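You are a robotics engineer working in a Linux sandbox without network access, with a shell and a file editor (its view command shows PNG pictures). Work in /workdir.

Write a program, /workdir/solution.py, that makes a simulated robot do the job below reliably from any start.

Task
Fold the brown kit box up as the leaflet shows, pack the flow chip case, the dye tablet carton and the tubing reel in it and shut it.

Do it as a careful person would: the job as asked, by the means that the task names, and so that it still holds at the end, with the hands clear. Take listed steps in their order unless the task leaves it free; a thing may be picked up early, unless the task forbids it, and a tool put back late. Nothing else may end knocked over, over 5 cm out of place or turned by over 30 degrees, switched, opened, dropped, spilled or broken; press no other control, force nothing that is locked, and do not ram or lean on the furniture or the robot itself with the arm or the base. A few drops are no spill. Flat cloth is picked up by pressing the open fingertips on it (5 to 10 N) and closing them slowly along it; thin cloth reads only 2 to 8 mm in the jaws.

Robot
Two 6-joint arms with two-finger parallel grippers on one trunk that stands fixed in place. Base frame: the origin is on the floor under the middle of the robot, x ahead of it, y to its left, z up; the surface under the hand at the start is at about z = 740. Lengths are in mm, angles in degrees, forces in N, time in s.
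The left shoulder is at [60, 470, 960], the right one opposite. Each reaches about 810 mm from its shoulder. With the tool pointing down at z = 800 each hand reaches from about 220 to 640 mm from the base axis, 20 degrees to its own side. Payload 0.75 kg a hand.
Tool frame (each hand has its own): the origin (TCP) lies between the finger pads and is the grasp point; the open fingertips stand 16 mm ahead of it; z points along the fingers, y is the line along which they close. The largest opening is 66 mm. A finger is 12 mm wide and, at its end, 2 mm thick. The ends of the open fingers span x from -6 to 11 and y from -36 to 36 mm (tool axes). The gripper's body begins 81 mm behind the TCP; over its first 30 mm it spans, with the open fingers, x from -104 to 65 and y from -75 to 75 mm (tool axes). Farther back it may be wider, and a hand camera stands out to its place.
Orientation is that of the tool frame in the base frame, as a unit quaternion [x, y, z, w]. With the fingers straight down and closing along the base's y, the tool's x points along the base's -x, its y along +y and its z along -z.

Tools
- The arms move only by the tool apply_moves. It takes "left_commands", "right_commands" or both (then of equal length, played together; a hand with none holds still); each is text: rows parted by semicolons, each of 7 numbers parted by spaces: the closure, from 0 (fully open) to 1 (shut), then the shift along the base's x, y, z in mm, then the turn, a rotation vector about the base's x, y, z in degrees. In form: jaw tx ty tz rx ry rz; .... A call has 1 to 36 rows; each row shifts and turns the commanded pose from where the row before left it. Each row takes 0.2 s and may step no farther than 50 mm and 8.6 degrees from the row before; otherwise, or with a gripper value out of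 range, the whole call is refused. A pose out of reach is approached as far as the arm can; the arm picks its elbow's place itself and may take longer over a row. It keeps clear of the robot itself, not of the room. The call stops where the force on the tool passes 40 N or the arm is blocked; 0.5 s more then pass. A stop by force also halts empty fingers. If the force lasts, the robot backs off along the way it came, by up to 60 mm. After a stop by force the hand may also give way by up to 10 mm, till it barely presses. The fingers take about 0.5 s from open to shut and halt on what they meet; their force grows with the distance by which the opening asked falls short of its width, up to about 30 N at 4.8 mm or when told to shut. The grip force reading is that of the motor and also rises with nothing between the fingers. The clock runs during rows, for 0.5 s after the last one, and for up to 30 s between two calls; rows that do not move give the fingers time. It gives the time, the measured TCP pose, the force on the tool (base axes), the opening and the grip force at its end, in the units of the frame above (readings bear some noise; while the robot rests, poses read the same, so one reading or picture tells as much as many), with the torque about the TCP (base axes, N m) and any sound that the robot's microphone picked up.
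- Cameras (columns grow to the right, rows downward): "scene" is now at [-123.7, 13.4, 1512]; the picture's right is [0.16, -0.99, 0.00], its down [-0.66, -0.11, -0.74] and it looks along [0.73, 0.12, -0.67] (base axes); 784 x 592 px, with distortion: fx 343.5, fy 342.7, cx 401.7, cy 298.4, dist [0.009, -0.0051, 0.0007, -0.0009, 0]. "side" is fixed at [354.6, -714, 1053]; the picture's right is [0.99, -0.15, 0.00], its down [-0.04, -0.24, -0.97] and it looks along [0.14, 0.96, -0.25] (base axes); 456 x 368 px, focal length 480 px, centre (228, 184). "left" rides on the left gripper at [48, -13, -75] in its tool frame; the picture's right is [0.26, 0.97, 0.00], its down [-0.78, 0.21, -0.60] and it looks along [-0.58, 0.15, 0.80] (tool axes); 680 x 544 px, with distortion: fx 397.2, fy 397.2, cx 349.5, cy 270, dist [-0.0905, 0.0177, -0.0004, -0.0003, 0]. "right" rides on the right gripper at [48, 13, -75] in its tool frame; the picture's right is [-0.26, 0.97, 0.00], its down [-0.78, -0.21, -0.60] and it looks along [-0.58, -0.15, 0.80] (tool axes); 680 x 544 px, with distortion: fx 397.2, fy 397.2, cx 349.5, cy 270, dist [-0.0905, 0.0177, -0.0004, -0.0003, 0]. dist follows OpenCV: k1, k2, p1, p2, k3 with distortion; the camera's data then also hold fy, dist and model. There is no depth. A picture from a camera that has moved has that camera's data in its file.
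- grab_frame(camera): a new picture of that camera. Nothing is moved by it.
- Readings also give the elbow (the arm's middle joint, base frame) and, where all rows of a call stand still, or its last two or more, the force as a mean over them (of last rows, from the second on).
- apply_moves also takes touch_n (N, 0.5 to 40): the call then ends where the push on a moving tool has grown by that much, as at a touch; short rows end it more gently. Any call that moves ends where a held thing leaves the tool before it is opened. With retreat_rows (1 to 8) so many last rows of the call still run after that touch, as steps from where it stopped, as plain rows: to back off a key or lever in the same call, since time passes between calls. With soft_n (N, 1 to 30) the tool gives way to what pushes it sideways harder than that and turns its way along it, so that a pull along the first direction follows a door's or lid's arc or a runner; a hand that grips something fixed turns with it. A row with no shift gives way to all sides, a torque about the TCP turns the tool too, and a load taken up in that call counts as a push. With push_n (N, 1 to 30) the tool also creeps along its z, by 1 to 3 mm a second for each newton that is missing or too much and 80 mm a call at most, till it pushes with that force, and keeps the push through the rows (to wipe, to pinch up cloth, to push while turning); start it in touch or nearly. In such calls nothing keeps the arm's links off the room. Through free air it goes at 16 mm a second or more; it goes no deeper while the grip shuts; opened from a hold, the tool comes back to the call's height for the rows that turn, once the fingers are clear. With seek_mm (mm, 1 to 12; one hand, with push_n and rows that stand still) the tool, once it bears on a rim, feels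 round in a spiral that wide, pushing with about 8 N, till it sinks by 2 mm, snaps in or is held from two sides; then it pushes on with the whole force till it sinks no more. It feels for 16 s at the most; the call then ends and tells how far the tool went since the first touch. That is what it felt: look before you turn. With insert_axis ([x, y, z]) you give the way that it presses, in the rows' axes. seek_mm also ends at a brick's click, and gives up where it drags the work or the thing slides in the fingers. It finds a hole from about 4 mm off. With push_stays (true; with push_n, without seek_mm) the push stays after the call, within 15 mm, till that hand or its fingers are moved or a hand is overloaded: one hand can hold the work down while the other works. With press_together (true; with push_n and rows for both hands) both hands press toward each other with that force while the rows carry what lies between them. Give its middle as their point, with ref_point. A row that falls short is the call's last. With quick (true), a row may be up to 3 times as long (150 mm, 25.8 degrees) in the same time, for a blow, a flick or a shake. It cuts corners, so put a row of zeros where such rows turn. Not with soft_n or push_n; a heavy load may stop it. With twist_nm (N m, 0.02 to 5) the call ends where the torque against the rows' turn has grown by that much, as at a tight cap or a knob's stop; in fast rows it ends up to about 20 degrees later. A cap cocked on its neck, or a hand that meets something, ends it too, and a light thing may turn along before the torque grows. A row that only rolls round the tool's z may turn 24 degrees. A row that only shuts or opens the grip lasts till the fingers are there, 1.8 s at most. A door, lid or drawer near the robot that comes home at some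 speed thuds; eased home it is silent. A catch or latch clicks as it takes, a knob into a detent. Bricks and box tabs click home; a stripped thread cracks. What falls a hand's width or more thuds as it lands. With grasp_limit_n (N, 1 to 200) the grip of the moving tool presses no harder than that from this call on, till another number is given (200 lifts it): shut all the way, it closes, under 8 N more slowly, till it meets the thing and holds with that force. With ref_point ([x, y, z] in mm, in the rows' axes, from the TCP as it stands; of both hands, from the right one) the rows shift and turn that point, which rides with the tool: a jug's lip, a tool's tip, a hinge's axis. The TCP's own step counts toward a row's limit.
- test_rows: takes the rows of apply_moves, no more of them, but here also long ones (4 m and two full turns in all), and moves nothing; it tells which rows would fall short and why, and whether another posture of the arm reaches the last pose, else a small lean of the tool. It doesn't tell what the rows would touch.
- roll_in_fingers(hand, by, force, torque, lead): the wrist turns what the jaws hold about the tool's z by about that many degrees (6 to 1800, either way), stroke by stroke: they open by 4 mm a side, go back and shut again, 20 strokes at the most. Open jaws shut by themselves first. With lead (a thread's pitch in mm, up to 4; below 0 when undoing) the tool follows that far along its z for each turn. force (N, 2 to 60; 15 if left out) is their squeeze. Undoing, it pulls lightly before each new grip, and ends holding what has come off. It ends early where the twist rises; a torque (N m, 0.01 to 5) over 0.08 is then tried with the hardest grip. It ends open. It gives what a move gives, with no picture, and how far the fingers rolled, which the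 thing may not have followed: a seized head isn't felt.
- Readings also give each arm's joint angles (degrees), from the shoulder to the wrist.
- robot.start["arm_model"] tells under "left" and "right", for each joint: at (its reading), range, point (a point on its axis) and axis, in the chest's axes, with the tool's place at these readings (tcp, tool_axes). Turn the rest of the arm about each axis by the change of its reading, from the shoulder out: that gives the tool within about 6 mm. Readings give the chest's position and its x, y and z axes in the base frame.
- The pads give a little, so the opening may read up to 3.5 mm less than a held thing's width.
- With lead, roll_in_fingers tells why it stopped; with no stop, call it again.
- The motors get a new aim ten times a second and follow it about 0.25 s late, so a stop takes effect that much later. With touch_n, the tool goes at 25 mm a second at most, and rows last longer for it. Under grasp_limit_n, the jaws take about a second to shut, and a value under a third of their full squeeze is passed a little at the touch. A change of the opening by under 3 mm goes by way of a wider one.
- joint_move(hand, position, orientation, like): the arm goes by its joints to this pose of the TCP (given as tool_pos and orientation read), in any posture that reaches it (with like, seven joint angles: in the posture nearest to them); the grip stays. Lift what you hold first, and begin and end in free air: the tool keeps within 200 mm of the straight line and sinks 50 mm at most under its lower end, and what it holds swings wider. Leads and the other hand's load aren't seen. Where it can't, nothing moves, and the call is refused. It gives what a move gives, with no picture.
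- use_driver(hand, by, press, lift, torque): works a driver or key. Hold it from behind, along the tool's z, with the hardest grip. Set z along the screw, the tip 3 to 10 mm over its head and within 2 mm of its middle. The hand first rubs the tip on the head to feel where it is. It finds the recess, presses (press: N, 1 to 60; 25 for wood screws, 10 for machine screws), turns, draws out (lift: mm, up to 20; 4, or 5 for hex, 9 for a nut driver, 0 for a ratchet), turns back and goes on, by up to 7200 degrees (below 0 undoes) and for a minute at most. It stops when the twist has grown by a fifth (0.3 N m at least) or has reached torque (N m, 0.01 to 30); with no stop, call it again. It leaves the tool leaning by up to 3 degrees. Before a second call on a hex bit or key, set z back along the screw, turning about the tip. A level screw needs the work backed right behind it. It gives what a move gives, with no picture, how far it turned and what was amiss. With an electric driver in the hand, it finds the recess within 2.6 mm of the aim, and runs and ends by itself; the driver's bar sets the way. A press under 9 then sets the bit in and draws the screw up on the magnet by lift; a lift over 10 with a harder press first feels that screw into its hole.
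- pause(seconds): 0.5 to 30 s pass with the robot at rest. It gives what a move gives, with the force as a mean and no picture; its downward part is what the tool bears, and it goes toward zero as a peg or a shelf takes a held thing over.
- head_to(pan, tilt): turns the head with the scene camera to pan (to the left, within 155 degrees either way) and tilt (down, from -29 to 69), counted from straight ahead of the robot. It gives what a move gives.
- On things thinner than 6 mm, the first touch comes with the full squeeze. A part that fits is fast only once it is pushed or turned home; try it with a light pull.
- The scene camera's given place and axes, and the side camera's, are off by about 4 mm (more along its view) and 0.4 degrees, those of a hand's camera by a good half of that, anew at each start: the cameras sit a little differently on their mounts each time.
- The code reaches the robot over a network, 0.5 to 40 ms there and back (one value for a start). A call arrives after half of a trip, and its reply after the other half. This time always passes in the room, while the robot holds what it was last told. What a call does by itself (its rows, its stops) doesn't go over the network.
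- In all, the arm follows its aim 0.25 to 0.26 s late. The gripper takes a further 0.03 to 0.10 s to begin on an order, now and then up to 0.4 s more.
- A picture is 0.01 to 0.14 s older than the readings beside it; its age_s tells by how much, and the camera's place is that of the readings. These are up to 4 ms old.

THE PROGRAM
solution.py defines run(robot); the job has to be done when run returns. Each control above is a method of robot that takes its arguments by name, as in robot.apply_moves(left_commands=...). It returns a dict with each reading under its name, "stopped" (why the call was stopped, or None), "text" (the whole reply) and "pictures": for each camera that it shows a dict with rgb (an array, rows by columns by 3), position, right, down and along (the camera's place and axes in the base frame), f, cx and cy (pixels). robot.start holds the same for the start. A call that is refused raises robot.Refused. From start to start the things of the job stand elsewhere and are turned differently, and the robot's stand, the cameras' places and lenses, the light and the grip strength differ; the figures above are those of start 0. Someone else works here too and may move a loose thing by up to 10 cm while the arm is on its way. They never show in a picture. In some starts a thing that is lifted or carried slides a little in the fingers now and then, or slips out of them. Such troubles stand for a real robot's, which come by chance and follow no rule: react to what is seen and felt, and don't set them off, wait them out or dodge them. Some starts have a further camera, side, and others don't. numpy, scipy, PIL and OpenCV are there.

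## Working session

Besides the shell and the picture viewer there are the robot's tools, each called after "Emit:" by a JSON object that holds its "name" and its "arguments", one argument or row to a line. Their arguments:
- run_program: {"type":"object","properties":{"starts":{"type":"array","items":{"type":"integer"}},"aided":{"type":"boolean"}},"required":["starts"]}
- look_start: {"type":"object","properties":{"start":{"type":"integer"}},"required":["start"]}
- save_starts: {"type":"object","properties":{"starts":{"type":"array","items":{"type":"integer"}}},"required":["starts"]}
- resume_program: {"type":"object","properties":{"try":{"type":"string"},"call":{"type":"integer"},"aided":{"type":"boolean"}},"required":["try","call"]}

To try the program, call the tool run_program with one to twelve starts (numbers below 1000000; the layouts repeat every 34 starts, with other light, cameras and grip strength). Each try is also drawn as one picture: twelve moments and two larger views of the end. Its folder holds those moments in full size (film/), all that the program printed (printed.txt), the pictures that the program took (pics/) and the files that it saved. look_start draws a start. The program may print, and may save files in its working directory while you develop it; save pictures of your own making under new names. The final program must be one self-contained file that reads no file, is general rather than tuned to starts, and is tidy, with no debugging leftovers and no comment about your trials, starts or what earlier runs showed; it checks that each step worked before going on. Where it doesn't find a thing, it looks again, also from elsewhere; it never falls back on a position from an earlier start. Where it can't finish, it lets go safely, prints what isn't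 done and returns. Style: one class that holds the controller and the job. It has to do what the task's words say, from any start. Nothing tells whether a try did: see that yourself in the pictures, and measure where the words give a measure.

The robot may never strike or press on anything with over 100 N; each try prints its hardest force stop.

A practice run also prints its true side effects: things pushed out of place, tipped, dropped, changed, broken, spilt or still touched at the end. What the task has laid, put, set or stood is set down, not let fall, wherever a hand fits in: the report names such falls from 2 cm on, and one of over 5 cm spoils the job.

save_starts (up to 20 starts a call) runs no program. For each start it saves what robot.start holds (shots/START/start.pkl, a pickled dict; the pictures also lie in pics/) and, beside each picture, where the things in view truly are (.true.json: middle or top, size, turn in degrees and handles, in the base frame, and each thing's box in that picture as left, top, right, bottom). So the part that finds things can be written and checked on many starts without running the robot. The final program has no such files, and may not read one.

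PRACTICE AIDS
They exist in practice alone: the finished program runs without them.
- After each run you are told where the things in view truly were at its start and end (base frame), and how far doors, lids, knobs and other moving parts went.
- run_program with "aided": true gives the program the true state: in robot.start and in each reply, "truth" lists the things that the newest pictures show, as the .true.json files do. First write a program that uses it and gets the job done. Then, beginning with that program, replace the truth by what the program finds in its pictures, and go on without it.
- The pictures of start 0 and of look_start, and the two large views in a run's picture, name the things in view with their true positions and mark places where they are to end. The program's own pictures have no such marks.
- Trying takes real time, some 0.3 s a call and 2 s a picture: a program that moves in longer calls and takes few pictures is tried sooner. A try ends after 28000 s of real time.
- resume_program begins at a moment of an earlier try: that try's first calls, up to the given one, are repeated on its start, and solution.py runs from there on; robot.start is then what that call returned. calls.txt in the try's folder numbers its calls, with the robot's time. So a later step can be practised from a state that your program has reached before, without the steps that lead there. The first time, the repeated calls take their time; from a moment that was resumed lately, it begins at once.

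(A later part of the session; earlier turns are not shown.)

```bash
cd /workdir && cat dev/kin.py dev/ctl.py
```

```text
import functools
import itertools
import math
import pickle
import time
from collections import namedtuple

import cv2
import numpy as np
from scipy.optimize import least_squares
from scipy.spatial.transform import Rotation

HANDS = ("left", "right")
SIDE = {"left": 1.0, "right": -1.0}
OTHER = {"left": "right", "right": "left"}
EX, EY, EZ = np.eye(3)
SHOULDER = {"left": np.array([60.0, 470.0, 960.0]), "right": np.array([60.0, -470.0, 960.0])}
UPPER_ARM = np.array([59.55, 0.0, 300.0])
FOREARM, WRIST_TO_TCP = 300.0, 199.8
TIP = np.array([3.0, 0.0, 16.0])
TIP_WIDTH, TIP_THICKNESS = 9.5, 2.0
JOINT_AXES = (EZ, EY, EY, EZ, EY, EZ)
LINK_MASSES = ((1, (20, 0, 200), 0.8), (2, (0, 0, 110), 0.32), (3, (0, 0, -50), 0.41), (5, (0, 0, 83), 0.71))
OPENING = 66.0
DOWN = np.diag([-1.0, 1.0, -1.0])
JOINT_RANGE = np.array([[-170, -100, 20, -170, -100, -171], [170, 68, 170, 170, 123, 171]])
# How far each motor lags, in degrees: against its way, per N m of weight, and at all times.
LEAD = np.array([[0.25, 0.6, 0.4, 0.1, 0.15, 0.25], [0, -0.13, -0.2, -1.2, -1.0, 0], [0.0] * 6])
LEAD_SPREAD = np.array([[0.15, 0.2, 0.2, 0.1, 0.1, 0.1], [0.1, 0.06, 0.1, 1.0, 1.0, 0.1], [0.15, 0.4, 0.4, 0.2, 0.2, 0.2]])
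STIFFNESS = np.array([1.7, 5.3, 4.0, 1.4, 1.4, 0.3])  # N m per degree
# Likely errors of the joints' readings, the arms' stands, the three cameras' mounts and the blank's place.
ERROR_SPREAD = np.array([3.0] * 12 + [3.0, 3.0, 0.7, 0.2, 0.2] * 2 + ([2.0] * 3 + [0.25] * 3) * 2
                        + [5.0] * 3 + [0.4] * 3 + [20.0, 20.0, 3.0, 5.0])

# A waypoint: the point between the fingers' ends, the tool's axes, the opening, the force to exert and the
# angles that the creases under the hand then have.
Way = namedtuple("Way", "p R opening force folds", defaults=(OPENING, np.zeros(3), {}))
# A working hand's path, the values that it was made from, and the pose in which the other hand presses meanwhile.
Plan = namedtuple("Plan", "cost hand path values press", defaults=(None,) * 4)
NOWHERE = np.zeros((0, 3))
LEANS = [(-48, 0, 48), (-48, 0, 48), (-100, 0, 100)]
# The hand from that point: how the fingers widen, their length, and the boxes of rail, bracket, camera and wrist.
FLARE, FINGER = 0.4, 97.0
HAND = np.array([[(-33, -75, -130), (27, 75, -97)], [(-107, -25, -151), (-33, 25, -100)],
                 [(27, -36, -125), (74, 36, -78)], [(-38, -35, -250), (32, 35, -130)]], float)

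TABLE_Z, CARD = 740.0, 3.0
CREASE = 160.0  # N mm that it takes to fold a long crease
SIZES = {"flow chip case": np.array([84.0, 36, 18]), "dye tablet carton": np.array([66.0, 38, 19]),
         "tubing reel": np.array([50.0, 50, 19])}
OUTLINE = [(0, -182.9), (27, -182.9), (29, -185.9), (60, -185.9), (62, -182.9), (76, -182.9), (78.9, -134),
           (84, -132.7), (120.7, -132.7), (130.8, -112.5), (130.8, -73), (132.7, -73), (132.7, 73), (130.8, 73),
           (130.8, 112.6), (120.7, 132.8), (84, 132.8), (78.3, 134.2), (92.9, 140.6), (106.4, 156.1),
           (120.2, 181.8), (120.2, 248.5), (78.9, 264.8), (79, 270.5), (72.8, 270.7), (60.6, 314.7), (0, 314.7)]
OUTLINE = np.array(OUTLINE + [(-u, v) for u, v in OUTLINE[-2:0:-1]], float)


# A panel of the blank: its parent, a point of its crease, the way it extends from there and its corners, all flat.
Panel = namedtuple("Panel", "parent crease outward corners")
PANELS = {
    "base": Panel(None, (0, 0), (0, 1), [(-81.5, -76.5), (81.5, -76.5), (81.5, 76.5), (-81.5, 76.5)]),
    "front": Panel("base", (0, -76.5), (0, -1), [(83, -76.5), (-83, -76.5), (-83, -127.6), (83, -127.6)]),
    "top": Panel("front", (0, -127.6), (0, -1), [(79, -127.6), (-79, -127.6), (-79, -134.4), (79, -134.4)]),
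    "inner": Panel("top", (0, -134.4), (0, -1), [(79, -134.4), (-79, -134.4), (-76, -182.9), (76, -182.9)]),
    "back": Panel("base", (0, 76.5), (0, 1), [(-83, 76.5), (83, 76.5), (83, 127.6), (-83, 127.6)]),
    "lid": Panel("back", (0, 127.6), (0, 1), [(-78, 127.6), (78, 127.6), (78, 270.5), (-78, 270.5)]),
    "flap": Panel("lid", (0, 270.5), (0, 1), [(-72.8, 270.5), (72.8, 270.5), (60.6, 314.7), (-60.6, 314.7)]),
}
PANELS.update({
    name + mark: Panel(parent.format(mark), (s * crease[0], crease[1]), (s * outward[0], outward[1]),
                       [(s * u, v) for u, v in corners[::s]])
    for name, parent, crease, outward, corners in (
        ("side", "base", (81.5, 0), (1, 0), [(81.5, 73), (81.5, -73), (132.7, -73), (132.7, 73)]),
        ("fear", "side{}", (107, -73.2), (0, -1),
         [(130.8, -73.2), (84, -73.2), (84, -132.7), (120.7, -132.7), (130.8, -112.5)]),
        ("bear", "side{}", (107, 73.2), (0, 1),
         [(84, 73.2), (130.8, 73.2), (130.8, 112.5), (120.7, 132.7), (84, 132.7)]),
        ("wing", "lid", (77.1, 200), (1, 0),
         [(77.1, 265.5), (77.1, 133.7), (92.9, 140.6), (106.4, 156.1), (120.2, 181.8), (120.2, 248.5)]))
    for s, mark in ((1, "+"), (-1, "-"))})


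def unit(v):
    v = np.asarray(v, float)
    return v / np.linalg.norm(v)


def turn(axis, degrees):
    return cv2.Rodrigues(unit(axis) * math.radians(degrees))[0]


def pose(R=np.eye(3), p=(0, 0, 0)):
    T = np.eye(4)
    T[:3, :3], T[:3, 3] = R, p
    return T


def inverse(T):
    return pose(T[:3, :3].T, -T[:3, :3].T @ T[:3, 3])


def carry(T, points):
    return np.asarray(points, float) @ T[:3, :3].T + T[:3, 3]


def rotvec(R):
    return Rotation.from_matrix(R).as_rotvec(degrees=True)


def from_rotvec(v):
    return cv2.Rodrigues(np.radians(np.asarray(v, float)))[0]


def arm_frames(hand, q):
    """Frames of the six joints and of the TCP at the joint angles q."""
    frames, T = [], pose(p=SHOULDER[hand])
    for axis, offset, angle in zip(JOINT_AXES, (0 * EZ, 0 * EZ, UPPER_ARM, FOREARM * EZ, 0 * EZ, 0 * EZ), q):
        T = T @ pose(turn(axis, angle), offset)
        frames.append(T)
    return frames + [T @ pose(p=WRIST_TO_TCP * EZ)]


def arm_angles(hand, T, like=(0, 0, 0, 0, 90, 0)):
    """Joint angles that put the TCP at T, in the posture nearest to like; None beyond the reach."""
    w = T[:3, 3] - WRIST_TO_TCP * T[:3, 2] - SHOULDER[hand]
    upper, far = np.linalg.norm(UPPER_ARM), np.linalg.norm(w)
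    c = (far ** 2 - upper ** 2 - FOREARM ** 2) / (2 * upper * FOREARM)
    if abs(c) > 1:
        return None
    bend, crook = math.acos(c), math.atan2(UPPER_ARM[0], UPPER_ARM[2])
    lean = math.atan2(math.hypot(w[0], w[1]), w[2]) - math.atan2(FOREARM * math.sin(bend), upper + FOREARM * c)
    q = np.degrees([math.atan2(w[1], w[0]), lean - crook, bend + crook])
    M = (turn(EZ, q[0]) @ turn(EY, q[1] + q[2])).T @ T[:3, :3]
    wrist = np.degrees([math.atan2(M[1, 2], M[0, 2]), math.acos(np.clip(M[2, 2], -1, 1)),
                        math.atan2(M[2, 1], -M[2, 0])])
    flipped = wrap(wrist * [1, -1, 1] + [180, 0, 180])
    return np.concatenate([q, min(wrist, flipped, key=lambda a: np.abs(a[:2] - like[3:5]) @ [1, 2])])


def joint_torques(q, force=np.zeros(3)):
    """The torques, in N m, that the arm's weight and that a force at the fingers' ends put on the joints."""
    frames = np.array(arm_frames("left", q))
    axes = np.einsum("nij,nj->ni", frames[:6, :3, :3], JOINT_AXES)

    def of(link, point, load):
        return np.cross(axes, carry(frames[link], point) - frames[:6, :3, 3]) @ load * (np.arange(6) <= link) / 1000

    return sum(of(link, centre, -9.81 * mass * EZ) for link, centre, mass in LINK_MASSES), of(6, TIP, force)


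def wrap(degrees):
    return (np.asarray(degrees, float) + 180) % 360 - 180


def facing(along, closing):
    """Tool axes with the fingers pointing along and closing as nearly as can be along closing."""
    z = unit(along)
    x = unit(np.cross(closing, z))
    return np.column_stack([x, np.cross(z, x), z])


def project(cam, points):
    """Pixels of points in a camera's picture."""
    P = carry(inverse(cam["T"]), points)
    depth = np.maximum(P[..., 2], 1e-3)
    x, y = np.clip(P[..., 0] / depth, -1.6, 1.6), np.clip(P[..., 1] / depth, -1.6, 1.6)
    k1, k2, p1, p2, _ = cam["dist"]
    r = x * x + y * y
    g = 1 + k1 * r + k2 * r * r
    u = x * g + 2 * p1 * x * y + p2 * (r + 2 * x * x)
    v = y * g + p1 * (r + 2 * y * y) + 2 * p2 * x * y
    return np.stack([cam["f"] * u + cam["cx"], cam["fy"] * v + cam["cy"]], -1)


def on_level(cam, pixels, z):
    """Where the rays through these pixels meet the level plane at the height z."""
    K = np.array([[cam["f"], 0, cam["cx"]], [0, cam["fy"], cam["cy"]], [0, 0, 1]])
    xy = cv2.undistortPoints(np.asarray(pixels, float).reshape(-1, 1, 2), K, cam["dist"]).reshape(-1, 2)
    rays = np.column_stack([xy, np.ones(len(xy))]) @ cam["T"][:3, :3].T
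    return cam["T"][:3, 3] + rays * ((z - cam["T"][2, 3]) / rays[:, 2:])


def nudged(T, x):
    """T shifted by x[:3] and turned by x[3:], both in its own axes."""
    return T @ pose(from_rotvec(x[3:6]), x[:3])


def difference(A, B):
    """The nudge that takes A to B."""
    D = inverse(A) @ B
    return np.concatenate([D[:3, 3], rotvec(D[:3, :3])])


def panel_frame(name, angles):
    """The frame that takes the flat blank's points on this panel to where they are in the folded box."""
    panel = PANELS[name]
    if panel.parent is None:
        R = turn(EX, -angles.get("base", 0.0))
        return pose(R, (np.eye(3) - R) @ [*PANELS["lid"].crease, CARD / 2])
    pivot = np.array([*panel.crease, CARD / 2])
    R = turn(np.cross([*panel.outward, 0], EZ), angles.get(name, 0.0))
    return panel_frame(panel.parent, angles) @ pose(R, pivot - R @ pivot)


def hinge_frame(name, angles):
    """A frame on a panel's crease: x is where the unfolded panel points, y lies along the crease, z is the way it folds."""
    panel = PANELS[name]
    x = np.array([*panel.outward, 0.0])
    return panel_frame(panel.parent, angles) @ pose(np.column_stack([x, np.cross(EZ, x), EZ]), [*panel.crease, CARD / 2])


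def spoke(angle):
    """The direction, in a hinge's frame, of a panel folded by this angle."""
    return np.array([math.cos(math.radians(angle)), 0.0, math.sin(math.radians(angle))])


def steps(first, last, most):
    """From first to last in equal steps of at most this size."""
    return np.linspace(first, last, max(math.ceil(np.abs(np.subtract(last, first)).max() / most), 1) + 1)


def rim(corners, spacing):
    """Points round a polygon."""
    corners = np.asarray(corners, float)
    return np.vstack([steps(a, b, spacing)[1:] for a, b in zip(corners, np.roll(corners, -1, 0))])


def shell(low, high, spacing):
    """Points on the faces of a box."""
    grid = np.stack(np.meshgrid(*[steps(a, b, spacing) for a, b in zip(low, high)]), -1).reshape(-1, 3)
    return grid[(np.isclose(grid, low) | np.isclose(grid, high)).any(1)]


RIMS = {name: rim([(*corner, CARD / 2) for corner in panel.corners], 7) for name, panel in PANELS.items()}
HAND_SHELL = np.vstack([shell(low, high, 40) for low, high in HAND])


def finger_corners(way, depths):
    """The corners of both fingers at these distances from their ends."""
    return np.array([(sx * min(TIP_WIDTH / 2 + FLARE * d, 30), sy * (way.opening / 2 + TIP_THICKNESS + FLARE * d), -d)
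                     for d in depths for sx in (-1, 1) for sy in (-1, 1)]) @ way.R.T + way.p


def hand_points(way):
    return np.vstack([HAND_SHELL @ way.R.T + way.p, finger_corners(way, (0, 25, 50, 75))])


def clearance(way, points):
    """About how far the fingers and the rest of the hand are from the nearest of these points."""
    P = (points - way.p) @ way.R
    P = P[np.abs(P + [15, 0, 115]).max(1) < 170]
    x, y, d = np.abs(P[:, 0]), np.abs(P[:, 1]) - way.opening / 2, -P[:, 2]
    wide = (np.maximum(y - TIP_THICKNESS, x - TIP_WIDTH / 2) - FLARE * d) / math.hypot(1, FLARE)
    fingers = np.maximum.reduce([wide, -y, x - 30, -d, d - FINGER])
    beyond = np.maximum(HAND[:, :1] - P, P - HAND[:, 1:])
    body = np.linalg.norm(np.maximum(beyond, 0), axis=2) + np.minimum(beyond.max(2), 0)
    return fingers.min(initial=99), body.min(initial=99)


def short(value, wanted):
    """A penalty that is 0 from the wanted margin on, and 1 where none is left."""
    return np.sum(np.maximum(1 - np.divide(value, wanted), 0) ** 2)


def raised(way, by):
    return Way(way.p + by * EZ, way.R, way.opening)


@functools.lru_cache(600)
def folded_rims(angles, folds):
    """Points on the edges of the panels named in folds and on those of the others, in the box's axes."""
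    folds = dict(folds)
    rims = {name: carry(panel_frame(name, {**dict(angles), **folds}), RIMS[name]) for name in PANELS}
    return tuple(np.vstack([np.zeros((0, 3))] + [rims[name] for name in PANELS if (name in folds) == touched])
                 for touched in (True, False))


def jaws(H, point, face, lean, flip, opening, finger=0, force=(0, 0, 0), folds=None):
    """A waypoint in a hinge's frame, with the fingers' faces parallel to a panel that is folded by the angle face.

    The hand leans along the crease. At point ends the finger behind the fold (-1), the one ahead (1) or their middle."""
    up, ahead, tipped = spoke(face), spoke(face + 90), spoke(lean)
    R = facing(-tipped[0] * up - tipped[2] * EY, flip * ahead)
    p = point - finger * ahead * opening / 2 + up * abs(tipped[2]) * TIP_WIDTH / 2
    return Way(carry(H, p), H[:3, :3] @ R, opening, H[:3, :3] @ force, folds or {})


def lowest(way):
    """How high over the table the fingers end."""
    return finger_corners(way, [0])[:, 2].min() - TABLE_Z


def slack(path):
    return [way._replace(force=np.zeros(3)) for way in path]


def leaning(flip, lean_x, lean_y, twist):
    """Tool axes that point down but for a lean about the base's x and y."""
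    return from_rotvec([lean_x, lean_y, 0]) @ turn(EZ, twist + 90 * flip) @ DOWN


class KitPacker:
    """Controller of the two arms, and the job."""

    def __init__(self, robot):
        self.robot = robot
        self.reply = robot.start
        self.offset = {h: np.zeros(6) for h in HANDS}
        self.stand = {h: np.eye(4) for h in HANDS}
        self.mount = {h: np.zeros(6) for h in HANDS + ("scene",)}
        self.lead = {h: LEAD.copy() for h in HANDS}
        self.lags = {h: [] for h in HANDS}
        self.command, self.aim, self.posture, self.way, self.trim = {}, {}, {}, {}, {}
        for hand in HANDS:
            self.take_over(hand, self.reply[hand + "_opening"])
        self.box, self.angles = np.eye(4), dict.fromkeys(PANELS, 0.0)
        self.things, self.furniture = {}, shell((110, -560, 770), (180, 560, 843), 25)
        self.rng = np.random.default_rng(0)

    # ------------------------------------------------------------------ arms

    def read_pose(self, hand):
        return pose(Rotation.from_quat(self.reply[hand + "_orientation"]).as_matrix(), self.reply[hand + "_tool_pos"])

    def read_angles(self, hand):
        s = -SIDE[hand]
        told = np.delete(self.reply[hand + "_joint angles"], 2) * [s, 1, 1, s, 1, s]
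        finer = arm_angles(hand, self.read_pose(hand), told)
        return finer if finer is not None and np.abs(finer - told).max() < 2 else told

    def tip(self, hand, q=None):
        """The calibrated frame midway between the ends of the fingers."""
        q = self.read_angles(hand) if q is None else q
        return self.stand[hand] @ arm_frames(hand, q + self.offset[hand])[-1] @ pose(p=TIP)

    def take_over(self, hand, opening):
        """Go on from where the hand is."""
        T = self.tip(hand)
        self.command[hand], self.posture[hand] = self.read_pose(hand), self.read_angles(hand)
        self.aim[hand] = Way(T[:3, 3], T[:3, :3], opening)
        self.way[hand], self.trim[hand] = np.zeros(6), np.zeros(6)

    def solve(self, hand, way, like=None):
        """Motor angles for a waypoint, or None."""
        like = (0, 0, 0, 0, 90, 0) if like is None else like + self.offset[hand]
        q = arm_angles(hand, inverse(self.stand[hand]) @ pose(way.R, way.p - way.R @ TIP), like)
        if q is None:
            return None
        q = q - self.offset[hand]
        return q if np.all(q > JOINT_RANGE[0]) and np.all(q < JOINT_RANGE[1]) else None

    def rows(self, paths, pace):
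        """Cut the hands' paths into rows of at most pace mm that are played together."""
        rows = {h: [] for h in paths}
        for k in range(max(map(len, paths.values()))):
            ends, count = {}, 1
            for hand, path in paths.items():
                whole = [self.aim[hand]] + list(path)
                a, b = (whole[min(i, len(path))] for i in (k, k + 1))
                ends[hand] = a, b, rotvec(b.R @ a.R.T)
                count = max(count, np.linalg.norm(b.p - a.p) / pace, abs(b.opening - a.opening) / min(22, 1.5 * pace),
                            np.linalg.norm(ends[hand][2]) / min(7.0, 1 + pace / 2), np.linalg.norm(b.force - a.force) / 6)
            for hand, (a, b, spin) in ends.items():
                for t in steps(0, 1, 1.001 / count)[1:]:
                    rows[hand].append(Way(a.p + t * (b.p - a.p), from_rotvec(t * spin) @ a.R,
                                          a.opening + t * (b.opening - a.opening), a.force + t * (b.force - a.force)))
        return rows

    def plan(self, paths, pace=30):
        """The commanded poses for these paths, or None if the arms cannot follow them.

        Each motor is aimed beyond its goal by what friction, the arm's weight and the force asked take up."""
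        plans = {}
        for hand, rows in self.rows(paths, pace).items():
            q, sense, plans[hand] = self.posture[hand], self.way[hand], []
            for way in rows:
                goal = self.solve(hand, way, q)
                if goal is None or np.abs(goal - q).max() > 25:
                    return None
                goal = goal + self.trim[hand]
                q, sense = goal, np.clip(sense + (goal - q) / 0.05, -1, 1)
                weight, push = joint_torques(q, way.force)
                lead = (self.lead[hand] * [0.8 * sense, weight, np.ones(6)]).sum(0) + push / STIFFNESS
                plans[hand].append((arm_frames(hand, q + lead)[-1], way, q, sense))
        return plans

    def move(self, paths, pace=30, **options):
        """Lead the hands through their waypoints."""
        plans = self.plan(paths, pace)
        if plans is None:
            raise RuntimeError(f"no reach to {[np.round(path[-1].p).tolist() for path in paths.values()]}")
        for first in range(0, max(map(len, plans.values())), 36):
            texts = {}
            for hand, plan in plans.items():
                lines = []
                for T, way, q, sense in plan[first:first + 36]:
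                    before = self.command[hand]
                    shift, spin = T[:3, 3] - before[:3, 3], rotvec(T[:3, :3] @ before[:3, :3].T)
                    shift *= 49.9 / max(np.linalg.norm(shift), 49.9)
                    spin *= 8.5 / max(np.linalg.norm(spin), 8.5)
                    row = np.round([1 - np.clip(way.opening, 0, OPENING) / OPENING, *shift, *spin], 3)
                    lines.append(" ".join(f"{v:.3f}" for v in row))
                    self.command[hand] = pose(from_rotvec(row[4:]) @ before[:3, :3], before[:3, 3] + row[1:4])
                    self.aim[hand], self.posture[hand], self.way[hand] = way, q, sense
                texts[hand + "_commands"] = "; ".join(lines)
            self.reply = self.robot.apply_moves(**texts, **options)
            if self.reply["stopped"] or "out of reach" in self.reply["text"]:
                for hand in plans:
                    self.take_over(hand, self.aim[hand].opening)
                raise RuntimeError("a move ended early: " + (self.reply["stopped"] or " ".join(
                    line for line in self.reply["text"].splitlines() if "out of reach" in line)))

    def learn_lag(self, hand):
        """Refit the lead to what the motors, at rest in free air, have lagged behind their commands."""
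        q, before = self.read_angles(hand), self.lead[hand].copy()
        causes = [self.way[hand], joint_torques(q)[0], np.ones(6)]
        self.lags[hand].append(causes + [arm_angles(hand, self.command[hand], q) - q])
        seen = np.array(self.lags[hand][-40:])
        for i in range(6):
            A, prior = seen[:, :3, i], np.diag((0.2 / LEAD_SPREAD[:, i]) ** 2)
            self.lead[hand][:, i] = np.linalg.solve(A.T @ A + prior, A.T @ seen[:, 3, i] + prior @ LEAD[:, i])
        self.lead[hand][0] = np.maximum(self.lead[hand][0], 0)
        change = ((before - self.lead[hand]) * causes).sum(0)
        self.trim[hand], self.posture[hand] = self.trim[hand] + change, self.posture[hand] + change

    def settle(self, hands, within=1.0, tries=3):
        """Trim the commands till the hands are where they are meant to be."""
        for _ in range(tries):
            off = [h for h in hands if np.linalg.norm(self.tip(h)[:3, 3] - self.aim[h].p) > within]
            if not off:
                return
            for hand in off:
                miss = self.posture[hand] - self.trim[hand] - self.read_angles(hand)
                self.trim[hand] = np.clip(self.trim[hand] + 0.85 * miss, -2.5, 2.5)
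            self.move({h: [self.aim[h]] for h in off})

    def reach(self, paths, pace=30, within=1.0):
        """Move through free air and come to rest exactly."""
        for hand in paths:
            self.trim[hand] = np.zeros(6)
        self.move({h: list(path) + [path[-1]] for h, path in paths.items()}, pace)
        for hand in paths:
            self.learn_lag(hand)
        self.settle(list(paths), within)

    def park_pose(self, hand):
        return Way(np.array([370.0, SIDE[hand] * 420, 1000]), DOWN)

    def anchor(self, hand):
        """Give the hand, in free air, an absolute command, so that later rows count from a known pose."""
        T = arm_frames(hand, self.posture[hand])[-1]
        self.reply = self.robot.joint_move(hand=hand, position=T[:3, 3].tolist(),
                                           orientation=Rotation.from_matrix(T[:3, :3]).as_quat().tolist())
        self.command[hand], self.way[hand] = T, np.zeros(6)
```

```bash
cd /workdir && cat dev/plan.py dev/job.py dev/dbg.py
```

```text
    # ------------------------------------------------------------------ choosing poses

    def card_points(self, folds):
        """Points on the edges of the panels that have these new angles, and on those of all others."""
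        touched, others = folded_rims(tuple(self.angles.items()), tuple((n, round(a)) for n, a in folds.items()))
        return carry(self.box, touched), carry(self.box, others)

    def room_points(self):
        return np.vstack([self.furniture] + [carry(T, shell(-SIZES[name] / 2, SIZES[name] / 2, 10))
                                             for name, T in self.things.items()])

    def cost(self, hand, path, room, other, limit=np.inf):
        """How near a path comes to the arm's limits, to the room and to the other hand: 0 is easy, 1 is barely to be done."""
        worst, q = 0.0, None
        for way in path[::-2] + path[:1]:
            q = self.solve(hand, way)
            if q is None or q[4] < 0:
                return np.inf
            touched, others = self.card_points(way.folds)
            worst = max(worst, short([*(JOINT_RANGE[1] - q), *(q - JOINT_RANGE[0]), q[4] - 12], 18)
                        + short((HAND_SHELL @ way.R[2]).min() + way.p[2] - TABLE_Z - 5, 25)
                        + short(clearance(way, room), (12, 30)) + short(np.subtract(clearance(way, other), 12), 35)
                        + short(np.add(clearance(way, others), (2, 0)), (6, 20))
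                        + short(np.add(clearance(way, touched), (7, 0)), (5, 15)))
            if worst > limit:
                break
        return worst

    def choose(self, hands, make, ranges, other=NOWHERE, tries=160):
        """The best plan that make gives for values in these ranges (low, liked, high)."""
        low, liked, high = np.array(ranges, float).T
        room, best = self.room_points(), Plan(np.inf)
        for k in range(tries):
            hand, flip = hands[k // 2 % len(hands)], (-1) ** k
            x = liked if k < 2 * len(hands) else self.rng.uniform(low, high)
            if k > tries / 2 and best.hand:
                hand, (flip, *x) = best.hand, best.values
                x = np.clip(self.rng.normal(x, (high - low) * (1.1 - k / tries) / 3), low, high)
            path = make(flip, *x)
            cost = 0.2 * np.sum(((x - liked) / (high - low)) ** 2)
            cost += self.cost(hand, path, room, other, best.cost - cost)
            if cost < best.cost:
                best = Plan(cost, hand, path, (flip, *x))
        return best

    def pressing(self, panel):
        """Makes the poses with which shut fingers press on a panel that lies on the table."""
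        def make(flip, u, v, lean_x, lean_y, twist):
            way = Way(carry(self.box, [u, v, CARD]), leaning(flip, lean_x, lean_y, twist), 0.0, folds={panel: 0.0})
            return [way._replace(p=way.p + (CARD - lowest(way)) * EZ)]
        return make

    def team(self, hands, make, ranges, panel, us, vs):
        """The best plan for one of these hands while the other presses on a panel, within these ranges on the blank."""
        best, apart = Plan(np.inf), {}
        for attempt, hand in itertools.product(range(4), hands):
            if best.cost < 0.15 * attempt:
                break
            if attempt % 2 == 0:
                apart[hand] = shell(*carry(self.box, [0, vs[1], 0]) + np.outer([-1, 1], [60, 20, 60])
                                    + [0, -SIDE[hand] * (130 - 25 * attempt), 120], 30)
            work = self.choose([hand], make, ranges, apart[hand])
            if work.hand is None:
                continue
            path = work.path
            moved = np.vstack([self.card_points(way.folds)[0] for way in path[::-2]])
            swept = np.vstack([hand_points(way) for way in path[::-2] + [raised(path[0], 40)]])
            self.furniture, kept = np.vstack([self.furniture, moved[moved[:, 2] > TABLE_Z + 10]]), self.furniture
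            hold = self.choose([OTHER[hand]], self.pressing(panel), [us, vs, *LEANS], swept, 300)
            self.furniture = kept
            if hold.hand:
                apart[hand] = hand_points(hold.path[0])
                cost = self.cost(hand, path, self.room_points(), NOWHERE) + hold.cost
                best = min(best, work._replace(cost=cost, press=hold.path[0]), key=lambda plan: plan.cost)
        return best

    def glide(self, hand, a, b):
        """Waypoints from a to b with all joints turning evenly."""
        ends = [self.solve(hand, way) for way in (a, b)]
        if ends[0] is None or ends[1] is None:
            return None
        count = max(np.abs(ends[1] - ends[0]) @ [1, 1, 1, 0.7, 0.7, 0.7] / 9, 1)
        frames = [(t, self.tip(hand, ends[0] + t * (ends[1] - ends[0]))) for t in steps(0, 1, 1 / count)[1:]]
        return [Way(T[:3, 3], T[:3, :3], a.opening + t * (b.opening - a.opening)) for t, T in frames]

    def backed(self, hand, way, up, back):
        """The waypoint raised and drawn back along the fingers, or less of it if the arm does not reach that."""
        toward = unit((SHOULDER[hand] - way.p) * [1, 1, 0])
        for inward in (0, 0.2, 0.5, 1):
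            moved = Way(way.p + up * (EZ + inward * toward) - back * way.R[:, 2], way.R, way.opening)
            if self.solve(hand, moved) is not None:
                return moved
        return Way(*way[:3])

    def travel(self, hand, goal, within=1.0):
        """Go through free air to a waypoint, over whatever is in the way."""
        goal, start = Way(*goal[:3]), Way(*self.aim[hand][:3])
        other, best = hand_points(self.aim[OTHER[hand]]), (np.inf, None)
        around = np.vstack([self.room_points(), self.card_points({})[1]])
        for height, back, aside in itertools.product((0, 90, 140, 210, 280), (0, 50), (False, True)):
            stops = [self.backed(hand, w, max(TABLE_Z + height - w.p[2] + back * w.R[2, 2], 0), back) for w in (start, goal)]
            stops[1:1] = [self.park_pose(hand)._replace(opening=goal.opening)] * aside
            legs = [self.glide(hand, a, b) for a, b in zip(stops, stops[1:])]
            if None in legs or best[0] < height / 3000 + aside / 5:
                continue
            out, home = (self.backed(hand, w, 0, back) for w in (start, goal))
            path = [out, stops[0], *sum(legs, []), home, goal]
            cost = 0.0
            for way in self.rows({hand: path}, 25)[hand]:
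                free = np.clip(min(np.linalg.norm(way.p - w.p) for w in (start, goal)) / 80, 0.05, 1)
                cost = max(cost, short(np.add(clearance(way, around), 25 * (1 - free)), 25)
                           + short(np.subtract(clearance(way, other), 10), 25)
                           + short(hand_points(way)[:, 2].min() - TABLE_Z + 30 * (1 - free), 30))
            best = min(best, (cost + height / 3000 + back / 2000 + aside / 5, path), key=lambda b: b[0])
        if best[0] > 2.5:
            raise RuntimeError(f"no free way for the {hand} hand")
        self.reach({hand: best[1]}, 40, within)

    def park(self, *hands):
        for hand in hands:
            if np.linalg.norm(self.aim[hand].p - self.park_pose(hand).p) > 5:
                self.travel(hand, self.park_pose(hand), 50)
                self.anchor(hand)

    def hold(self, plan, force=20, height=8, against=np.zeros(3)):
        self.note('plan', plan.cost, plan.hand, np.round(plan.values or 0))
        if plan.cost > 1.5:
            raise RuntimeError("the hands do not get at the box")
        hand, press = OTHER[plan.hand], plan.press
        self.travel(hand, raised(press, height), 50)
        self.move({hand: [press, press._replace(force=-force * EZ), press._replace(force=against - force * EZ)]}, 5)
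        return plan.hand

    def unhold(self, hand, height=25):
        self.move({hand: [raised(self.aim[hand], 0), raised(self.aim[hand], height)]}, 6)

    # ------------------------------------------------------------------ ways to fold

    def hinge(self, name, folds=()):
        return self.box @ hinge_frame(name, {**self.angles, **dict(folds)})

    def sweeping(self, name, length, angles, depths, preload=0.0, fork=False, **folds):
        """Makes the paths on which the face of one finger takes a panel by its edge and leads it round its crease."""
        H = self.hinge(name, folds)

        def make(flip, along, tilt, lean, opening=OPENING):
            path, face = [], 90 - tilt
            for a, depth in np.broadcast(angles, depths):
                out, on = spoke(a), spoke(a + 90)
                point = length * out - CARD / 2 * on + along * EY - depth * spoke(max(a, face))
                force = -preload * out * np.clip((70 - a - tilt) / 20, 0, 1)
                if fork:
                    face, gap = max(face, a), spoke(max(face - a, 0))
                    opening = min((depth * gap[2] + CARD) / gap[0], OPENING)
                else:
                    force = force + min(a / 12, 1) * CREASE / (length - depth * (a > face)) * on
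                path.append(jaws(H, point, face, lean, flip, opening, -1, force, {**folds, name: a}))
            first = path[0]
            return [Way(first.p + 10 * H[:3, 0], first.R, first.opening, folds=first.folds)] + path
        return make

    def roles(self):
        """The hands on the side of the front wall and on that of the lid."""
        return HANDS if self.box[1, 1] < 0 else HANDS[::-1]

    def wait(self, seconds):
        self.reply = self.robot.pause(seconds=seconds)

    def miss(self, hand):
        return self.tip(hand)[:3, 3] - self.aim[hand].p

    def let_go(self, hand, opening, back=35):
        way = Way(self.aim[hand].p, self.aim[hand].R, opening)
        self.move({hand: [way, way._replace(p=way.p - back * way.R[:, 2])]}, 8)

    def ease_back(self, hand, path, name, angle):
        """Follow a panel back as far as it springs: let go at once, it would swing too far and lose its set."""
        self.move({hand: slack([way for way in path[:0:-1] if way.folds[name] >= angle])}, 7)

    def scoop(self, hand, path, name, push):
        """Slide a finger along the table to an edge and lift it, pushing at it all the while. False if it slips off."""
        beside = path[0]
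        self.travel(hand, raised(beside, 8), 3)
        self.move({hand: [raised(beside, -2.5 - lowest(beside))] * 2}, 3)
        rise = self.tip(hand)[2, 3] - 0.3 - beside.p[2]
        path = [way._replace(p=way.p + rise * EZ) for way in path]
        self.move({hand: slack(path[:2])}, 3)
        more = 0.0
        for way in (way for way in path[1:] if way.folds[name] < 25):
            inward = -self.hinge(name)[:3, :3] @ spoke(way.folds[name])
            self.move({hand: [way._replace(force=way.force + more * inward)]}, 3)
            self.note(' a%d' % way.folds[name], more, -inward @ self.reply[hand + "_force"], self.miss(hand) @ inward)
            if self.miss(hand) @ inward > 10:
                return False
            more = np.clip(more + 0.7 * (push + inward @ self.reply[hand + "_force"]), 0, 3)
        return True

    def lift(self, plan, name, length, peak, push=8):
        """Raise a panel that lies flat: first by friction, so little that it cannot slip, then from beneath."""
        hand, values = plan.hand, plan.values
        for _ in range(4):
            height = length * spoke(self.angles[name])[2]
            angles = steps(self.angles[name], peak if height > 4 else 20, 5)
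            depths = np.clip(np.maximum(height - 0.7, (angles - 45) / 2), -0.7, max(height, 13))
            path = self.sweeping(name, length, angles, depths, push)(*values)
            if not self.scoop(hand, path, name, push):
                self.angles[name], push = 0.0, push + 1
                self.move({hand: [raised(self.aim[hand], 10)]}, 8)
            elif height > 4:
                self.move({hand: [way for way in path if way.folds[name] >= 25]}, 6)
                return path
            else:
                self.wait(3)
                self.move({hand: path[:1:-1] + [raised(path[2], 0), raised(path[0], path[2].p[2] - path[0].p[2])]}, 3)
                self.angles[name] = 5.0
                self.say('pried', hand)
        raise RuntimeError(f"the {name} panel slips off the finger")

    def cock_lid(self, peak):
        """Bend the lid up a little, so that a press on it tips the rest of the blank off the table."""
        plan = self.team(self.roles()[1:], self.sweeping("lid", 187.1, steps(0, peak, 16), -0.7, flap=0),
                         [(-48, 0, 48), (10, 20, 30), (-35, 0, 35), (36, 45, 66)], "back", (-65, 0, 65), (95, 108, 116))
        hand = self.hold(plan, 24, against=4 * self.box[:3, 1])
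        path = self.lift(plan, "lid", 187.1, peak)
        self.wait(5)
        self.say('peak', hand)
        self.ease_back(hand, path, "lid", 0.4 * peak)
        self.tipped = 15
        self.move({hand: [raised(self.aim[hand], 0)._replace(p=self.aim[hand].p + 20 * self.box[:3, 1])]}, 8)
        self.unhold(OTHER[hand])

    def start_side(self, name):
        """Tip the blank by its lid, take the side between the fingers and close them: that bends it up."""
        make = self.sweeping(name, 51.2, steps(0, 90, 7), 19, 2, True, base=self.tipped)
        plan = self.team(self.roles()[:1], make, [(-52, -25 * PANELS[name].outward[0], 52), (15, 35, 45), (-50, 0, 50)],
                         "lid", (-50, 0, 50), (175, 195, 240))
        hand, path = self.hold(plan, 18, 55), plan.path
        self.say('tipped', OTHER[hand])
        self.travel(hand, raised(path[0], 8), 3)
        self.move({hand: path[:2]}, 4)
        self.say('under', hand, hand)
        self.move({hand: path[2:7]}, 3)
        self.say('half', hand, hand)
        self.move({hand: path[7:]}, 3)
        self.say('forked', hand, hand)
        self.ease_back(hand, path, name, 30)
        self.let_go(hand, 45)
        self.unhold(OTHER[hand], 55)

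    def fold_side(self, name, peak=135):
        make = self.sweeping(name, 51.2, steps(self.angles[name] - 4, peak, 8), 14, 3,
                             **{ear + name[-1]: 0 for ear in ("fear", "bear")})
        plan = self.team(HANDS, make, [(-55, 0, 55), (0, 12, 30), (-35, 0, 35), (34, 40, 50)],
                         "base", (-55, 0, 55), (-60, 0, 60))
        hand, path = self.hold(plan, 22, against=3 * self.hinge(name)[:3, 0]), plan.path
        self.travel(hand, raised(path[0], 20), 3)
        self.move({hand: path}, 6)
        self.wait(9)
        self.say('peak', hand)
        self.ease_back(hand, path, name, 0.5 * peak)
        self.let_go(hand, path[0].opening + 8)
        self.unhold(OTHER[hand])

    def fold_ear(self, name, peak):
        """Push an ear round with the shut fingers."""
        H = self.hinge(name)
        up, first = np.sign(H[2, 1]), self.angles[name] - 12

        def make(flip, radius, lean_x, lean_y, twist):
            R = leaning(flip, lean_x, lean_y, twist)
            corners = finger_corners(Way(np.zeros(3), H[:3, :3].T @ R, 0), (0, 16))
            path = []
            for a in steps(first, peak, 14):
                on = spoke(a + 90)
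                point = radius * spoke(a) + up * 9 * EY - (CARD / 2 + (corners @ on).max()) * on
                path.append(Way(carry(H, point), R, 0.0, H[:3, :3] @ on * 1.2 * (a > first + 15), {name: max(a, first + 12)}))
            return path

        plan = self.team(HANDS, make, [(36, 42, 46), (-35, 0, 35), (-35, 0, 35), (-90, 0, 90)],
                         "base", (-55, 0, 55), (-50, 0, 60))
        hand, path = self.hold(plan, 12), plan.path
        self.travel(hand, raised(path[0], 25), 3)
        self.move({hand: path}, 8)
        self.wait(3)
        self.say('peak', hand)
        back = slack([way for way in path[::-1] if way.folds[name] > 0.45 * peak])
        self.move({hand: back + [raised(back[-1], 30)]}, 10)
        self.unhold(OTHER[hand])

    def on_inner_wall(self, G, front, rolled, along):
        """The creases' angles, a point on the outside of the inner wall and the way to push it, in the frame G."""
        top = min(0.6 * rolled, 90)
        folds = {"front": front, "top": top, "inner": rolled - top}
        T = inverse(G) @ self.box @ panel_frame("inner", folds)
        return folds, carry(T, [along, -170, 0]), T[:3, 2]

    def raise_front(self):
        """Lift the front wall by the inner wall's edge and lead it up against the ears."""
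        H, lift = self.hinge("front"), self.sweeping("front", 106.4, steps(0, 88, 22), (-0.7, 5, 5, 10, 13), inner=0)

        def make(flip, along, tilt, lean, opening):
            stages = [self.on_inner_wall(H, 90, rolled, along) for rolled in steps(10, 85, 15)]
            return lift(flip, along, tilt, lean, opening) + [
                jaws(H, point, 90 - tilt, lean, flip, opening, -1, 3 * on, folds) for folds, point, on in stages]

        plan = self.team(self.roles()[:1], make, [(-18, 0, 18), (10, 20, 30), (-35, 0, 35), (36, 42, 50)],
                         "base", (-45, 0, 45), (0, 30, 62))
        hand = self.hold(plan, 24, against=4 * H[:3, 0])
        path, over = self.lift(plan, "front", 106.4, 88), [way for way in plan.path if "top" in way.folds]
        self.say('up', hand)
        self.move({hand: over}, 5)
        self.say('over', hand)
        self.ease_back(hand, path + over, "front", 58)
        self.let_go(hand, path[0].opening + 8)
        self.unhold(OTHER[hand])

    def roll_over(self):
        """Push the inner wall over the ears with one finger and squeeze it home against the other."""
        G = self.hinge("top", {"front": 90})
        front, rolled = self.angles["front"] - 10, self.angles["top"] + self.angles["inner"]
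        stages = [(a, rolled) for a in steps(front, 90, 10)] + [(90, a) for a in steps(rolled, 180, 10)[1:]]

        def make(flip, along, tilt, lean):
            path = []
            for a, b in stages:
                folds, point, on = self.on_inner_wall(G, a, b, along)
                face = -tilt * np.clip((165 - b) / 60, 0, 1)
                opening = 48 if b < 90 else min((point - [1.5, 0, -3]) @ spoke(face + 90), 48)
                force = on * 3 if b < 90 else on * EX * 3
                path.append(jaws(G, point - TIP_THICKNESS * EZ * (b < 90), face, lean, flip, opening, 1, force,
                                 {**folds, "fear+": 90, "fear-": 90}))
            return path

        plan = self.team(self.roles()[:1], make, [(-30, 0, 30), (8, 18, 30), (-30, 0, 30)],
                         "base", (-45, 0, 45), (10, 40, 62))
        hand, path = self.hold(plan, 20), plan.path
        self.travel(hand, raised(path[0], 30), 3)
        for k in range(0, len(path), 3):
            self.move({hand: path[k:k + 3]}, 4)
            self.say(str({n: round(a) for n, a in path[k:k + 3][-1].folds.items() if len(n) != 5 or n[0] != 'f' or n == 'front'}), hand, hand)
        self.move({hand: [raised(path[-1], 0)._replace(opening=0)] * 3}, 4)
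        self.say('squeezed', hand, hand)
        self.let_go(hand, 30, 50)
        self.unhold(OTHER[hand])


np.set_printoptions(precision=2, suppress=True, linewidth=200)
SHORT = {'right side':'side+','left side':'side-','right front ear':'fear+','left front ear':'fear-','right back ear':'bear+','left back ear':'bear-','front wall':'front','wall top':'top','inner wall':'inner','back wall':'back','lid':'lid','lid flap':'flap','right lid wing':'wing+','left lid wing':'wing-'}
def truth_angles(T):
    A = {SHORT[k[14:]]: t['now'] for k, t in T.items() if k[14:] in SHORT}
    for k, t in T.items():
        n = SHORT.get(k[14:], '')
        if 'ear' in n and 'side' + n[-1] not in A and 'brown kit box' in T:
            a = np.array(t['axis']) @ turn(EZ, T['brown kit box']['yaw']); s = 1 if n[-1] == '+' else -1
            a = a * s * (1 if n[0] == 'b' else -1); A['side' + n[-1]] = math.degrees(math.atan2(math.hypot(a[1], a[2]), s * a[0]))
    return A
class Spy:
    def __init__(self, robot):
        self.r = robot; self.start = robot.start; self.n = 0; self.log = []; self.truth = {}; self.npic = 0
        self.eat(robot.start)
    def eat(self, r):
        self.fresh = [t['name'] for t in r.get('truth', [])]
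        for t in r.get('truth', []): self.truth[t['name']] = t
    def __getattr__(self, k):
        def f(**kw):
            self.n += 1
            r = getattr(self.r, k)(**kw); self.eat(r)
            self.log.append((k, kw, {a: b for a, b in r.items() if a != 'pictures'}))
            for l in r['text'].splitlines():
                if 'sound' in l or 'heard' in l or 'microphone' in l: OUT.write('[%d] %s\n' % (self.n, l))
            return r
        return f
OUT = open('notes.txt', 'w')
class Dev(KitPacker):
    def __init__(self, robot):
        super().__init__(Spy(robot)); self.robot.Refused = robot.Refused; self.shots = []
    def note(self, *a):
        OUT.write('[%d] ' % self.robot.n + ' '.join('%.2f' % x if isinstance(x, float) else str(x) for x in a) + '\n'); OUT.flush()
    def true_box(self):
        b = self.robot.truth['brown kit box']; return pose(turn(EZ, b['yaw']), [*b['centre'][:2], TABLE_Z])
    def true_angles(self):
        return truth_angles({k: self.robot.truth[k] for k in self.robot.fresh})
    def tell(self, tag, hand=None):
        s = ''
        if 'brown kit box' in self.robot.truth:
            b = self.robot.truth['brown kit box']
            s = 'box %d %d %d y%d t%d ' % (*b['centre'], b['yaw'], b['tilt']) + ' '.join('%s=%.1f' % kv for kv in sorted(self.true_angles().items()) if abs(kv[1]) > .25)
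        if hand:
            s += ' | tip %s err %s F %s' % (carry(inverse(self.box), self.tip(hand)[:3, 3]).round(1), ((self.tip(hand)[:3, 3] - self.aim[hand][0]) @ self.box[:3, :3]).round(1), (np.array(self.reply[hand + '_force']) @ self.box[:3, :3]).round(1))
        self.note(tag, s)
    def say(self, tag, hand=None, cam='scene'):
        self.look(cam)
        now = self.true_angles(); last = self.__dict__.setdefault('said', {})
        b = self.robot.truth['brown kit box']; now['box'] = np.array([*b['centre'], b['yaw'], b['tilt']])
        s = ' '.join('%s=%s' % (k, np.round(v).astype(int)) for k, v in sorted(now.items()) if np.abs(v - last.get(k, 0)).max() > .9)
        last.update({k: v for k, v in now.items() if np.abs(v - last.get(k, 0)).max() > .9})
        if hand: s += ' | err %s F %s o %.0f' % (((self.tip(hand)[:3, 3] - self.aim[hand][0]) @ self.box[:3, :3]).round(1), (np.array(self.reply[hand + '_force']) @ self.box[:3, :3]).round().astype(int), self.reply[hand + '_opening'])
        self.note(tag, s)
    def cheat(self):
        self.angles.update(self.true_angles())
        A, B = [], []
        for k in self.robot.fresh:
            t = self.robot.truth[k]
            if k in SIZES: self.things[k] = pose(turn(EZ, t['yaw']), t['centre'])
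            if k[14:] in SHORT and 'wing' not in k:
                A.append(hinge_frame(SHORT[k[14:]], self.angles)[:3, 3]); B.append(t['pivot'])
        T = self.true_box()
        x = least_squares(lambda x: (carry(nudged(T, [x[0], x[1], 0, 0, 0, x[2]]), A) - B)[:, :2].ravel(), np.zeros(3)).x
        T = nudged(T, [x[0], x[1], 0, 0, 0, x[2]])
        if 'bias' not in self.__dict__: self.bias = self.box @ inverse(T)
        self.box = self.bias @ T
    def step(self, tag, *need):
        self.park(*HANDS); self.say('=> ' + tag); self.cheat()
        left = set(need) - set(self.true_angles())
        for c in ('side', 'left', 'right'):
            if left and (c != 'side' or self.__dict__.get('has_side', 1)):
                try: self.look(c)
                except Exception: self.has_side = 0; continue
                got = {k: v for k, v in self.true_angles().items() if k in left}; self.angles.update(got); left -= set(got); self.note(c, got)
        self.mark(tag)
    def state(self):
        s = {k: v for k, v in self.__dict__.items() if k not in ('robot', 'shots', 'reply')}
        s['aim'] = {h: tuple(w) for h, w in self.aim.items()}
        return pickle.loads(pickle.dumps(s))
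    def look(self, name):
        cam = super().look(name)
        self.shots.append(dict({k: v for k, v in cam.items() if not (isinstance(v, np.ndarray) and v.size > 100)}, n=self.robot.n, state=self.state(), reply={k: v for k, v in self.reply.items() if k != 'pictures'}, truth={k: self.robot.truth[k] for k in self.robot.fresh}))
        return cam
    def move(self, paths, *a, **k):
        super().move(paths, *a, **k)
        self.robot.log[-1][2]['ctl'] = {h: (self.command[h], self.way[h], self.posture[h] - self.trim[h], self.aim[h].force) for h in paths}
    def mark(self, tag):
        pickle.dump(self.state(), open('state_%s.pkl' % tag, 'wb')); self.note('MARK ' + tag, 't', self.reply.get('time_s'))
    def restore(self, blob, n):
        self.__dict__.update(pickle.loads(blob)); self.robot.n = n
        self.aim = {h: Way(*w) for h, w in self.aim.items()}
    def finish(self):
        pickle.dump((self.shots, self.robot.log), open('log.pkl', 'wb'))
def run(robot):
    d = Dev(robot)
    try:
        if RESUME: d.restore(*RESUME)
        experiment(d)
    except Exception:
        import traceback; d.note(' / '.join(l.strip()[-110:] for l in traceback.format_exc().splitlines() if not l.startswith('    '))[-500:]); print('EXCEPTION')
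    d.finish()
def setup(d):
    d.box=d.true_box()
    d.move({h:[d.park_pose(h)] for h in HANDS},45)
    for h in HANDS: d.anchor(h)
    d.reply=d.robot.head_to(pan=0,tilt=55)
    d.calibrate()
    d.note(difference(d.true_box(),d.box),d.residual,d.mount)
    d.look('scene'); d.mark('cal')
tn=lambda a: math.tan(math.radians(a)); sn=lambda a: math.sin(math.radians(a)); cs=lambda a: math.cos(math.radians(a))
def leaf(d,x=650,y0=-330,y1=90):
    d.furniture=np.vstack([shell((110,-560,770),(180,560,843),25),[(x+h*.26,y,740+h) for h in range(0,266,20) for y in range(y0,y1+1,20)]])
```

Emit:
{"name": "resume_program", "arguments": {
  "try": "030_start2",
  "call": 113,
  "aided": true
}}

```text
start 2: the program ran to its end; ended at 650 s after 126 calls; force stops 0; side effects: none; picture: runs/032_start2/film.png
truly, at the start (base frame, mm): brown kit box middle [409.0, 7.0, 741.0], turned -174.0 degrees; flow chip case middle [539.0, 295.0, 749.0], turned 75.0 degrees; brown kit box inside top [409.0, 6.0, 743.0], turned -174.0 degrees; dye tablet carton middle [351.0, 259.0, 749.0], turned 76.0 degrees; tubing reel middle [324.0, -370.0, 749.0], turned -8.0 degrees; brown kit box right back ear middle [312.0, -105.0, 741.0], turned to 0.0 degrees (shut 90.0, open 0.0); brown kit box right lid wing middle [333.0, -204.0, 741.0], turned to 0.0 degrees (shut 90.0, open 0.0); brown kit box back wall middle [419.0, -95.0, 741.0], turned to -0.0 degrees (shut 90.0, open 0.0); brown kit box lid middle [429.0, -191.0, 741.0], turned to 0.0 degrees (shut 90.0, open 0.0); brown kit box right side middle [302.0, -4.0, 741.0], turned to -0.0 degrees (shut 90.0, open 0.0); brown kit box inner wall middle [393.0, 166.0, 741.0], turned to -0.0 degrees (shut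 90.0, open 0.0); brown kit box lid flap middle [438.0, -283.0, 741.0], turned to 0.0 degrees (shut 90.0, open 0.0); brown kit box wall top middle [395.0, 138.0, 741.0], turned to -0.0 degrees (shut 90.0, open 0.0); brown kit box left back ear middle [525.0, -83.0, 741.0], turned to 0.0 degrees (shut 90.0, open 0.0); brown kit box left lid wing middle [525.0, -185.0, 741.0], turned to 0.0 degrees (shut 90.0, open 0.0); brown kit box front wall middle [398.0, 109.0, 741.0], turned to -0.0 degrees (shut 90.0, open 0.0)
truly, at the end (base frame, mm): brown kit box middle [396.0, 8.0, 742.0], turned -170.0 degrees; flow chip case middle [539.0, 295.0, 749.0], turned 75.0 degrees; brown kit box inside top [397.0, 6.0, 743.0], turned -170.0 degrees; dye tablet carton middle [351.0, 259.0, 749.0], turned 76.0 degrees; tubing reel middle [324.0, -370.0, 749.0], turned -8.0 degrees; brown kit box lid flap middle [447.0, -272.0, 790.0], turned to 1.0 degrees (shut 90.0, open 0.0); brown kit box right lid wing middle [337.0, -205.0, 764.0], turned to 0.2 degrees (shut 90.0, open 0.0); brown kit box lid middle [432.0, -185.0, 763.0], turned to 17.1 degrees (shut 90.0, open 0.0); brown kit box left lid wing middle [527.0, -171.0, 764.0], turned to 0.2 degrees (shut 90.0, open 0.0); brown kit box wall top middle [379.0, 102.0, 790.0], turned to 71.9 degrees (shut 90.0, open 0.0); brown kit box inner wall middle [383.0, 82.0, 809.0], turned to 1.6 degrees (shut 90.0, open 0.0); brown kit box right back ear middle [323.0, -109.0, 764.0], turned to -1.0 degrees (shut 90.0, open 0.0); brown kit box front wall middle [380.0, 94.0, 765.0], turned to 64.3 degrees (shut 90.0, open 0.0); brown kit box left front ear middle [456.0, 88.0, 779.0], turned to 99.8 degrees (shut 90.0, open 0.0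); brown kit box back wall middle [415.0, -93.0, 742.0], turned to -0.0 degrees (shut 90.0, open 0.0); brown kit box right front ear middle [319.0, 63.0, 777.0], turned to 100.5 degrees (shut 90.0, open 0.0)
truly, parts that move: brown kit box right back ear turns from 90 (shut) to 0 (open) degrees: 0 at the start, -3.2 to 0.1 on the way, -1 at the end; brown kit box right lid wing turns from 90 (shut) to 0 (open) degrees: 0 at the start, 0 to 0.2 on the way, 0.2 at the end; brown kit box back wall turns from 90 (shut) to 0 (open) degrees: -0 at the start, -1.8 to 0.2 on the way, -0 at the end; brown kit box lid turns from 90 (shut) to 0 (open) degrees: 0 at the start, 0 to 17.1 on the way, 17.1 at the end; brown kit box right side turns from 90 (shut) to 0 (open) degrees: -0 at the start, -0 to 136.1 on the way, 64.6 at the end; brown kit box inner wall turns from 90 (shut) to 0 (open) degrees: -0 at the start, -5.6 to 13.4 on the way, 1.6 at the end; brown kit box lid flap turns from 90 (shut) to 0 (open) degrees: 0 at the start, 0 to 1.2 on the way, 1 at the end; brown kit box wall top turns from 90 (shut) to 0 (open) degrees: -0 at the start, -0 to 128.4 on the way, 71.9 at the end
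```

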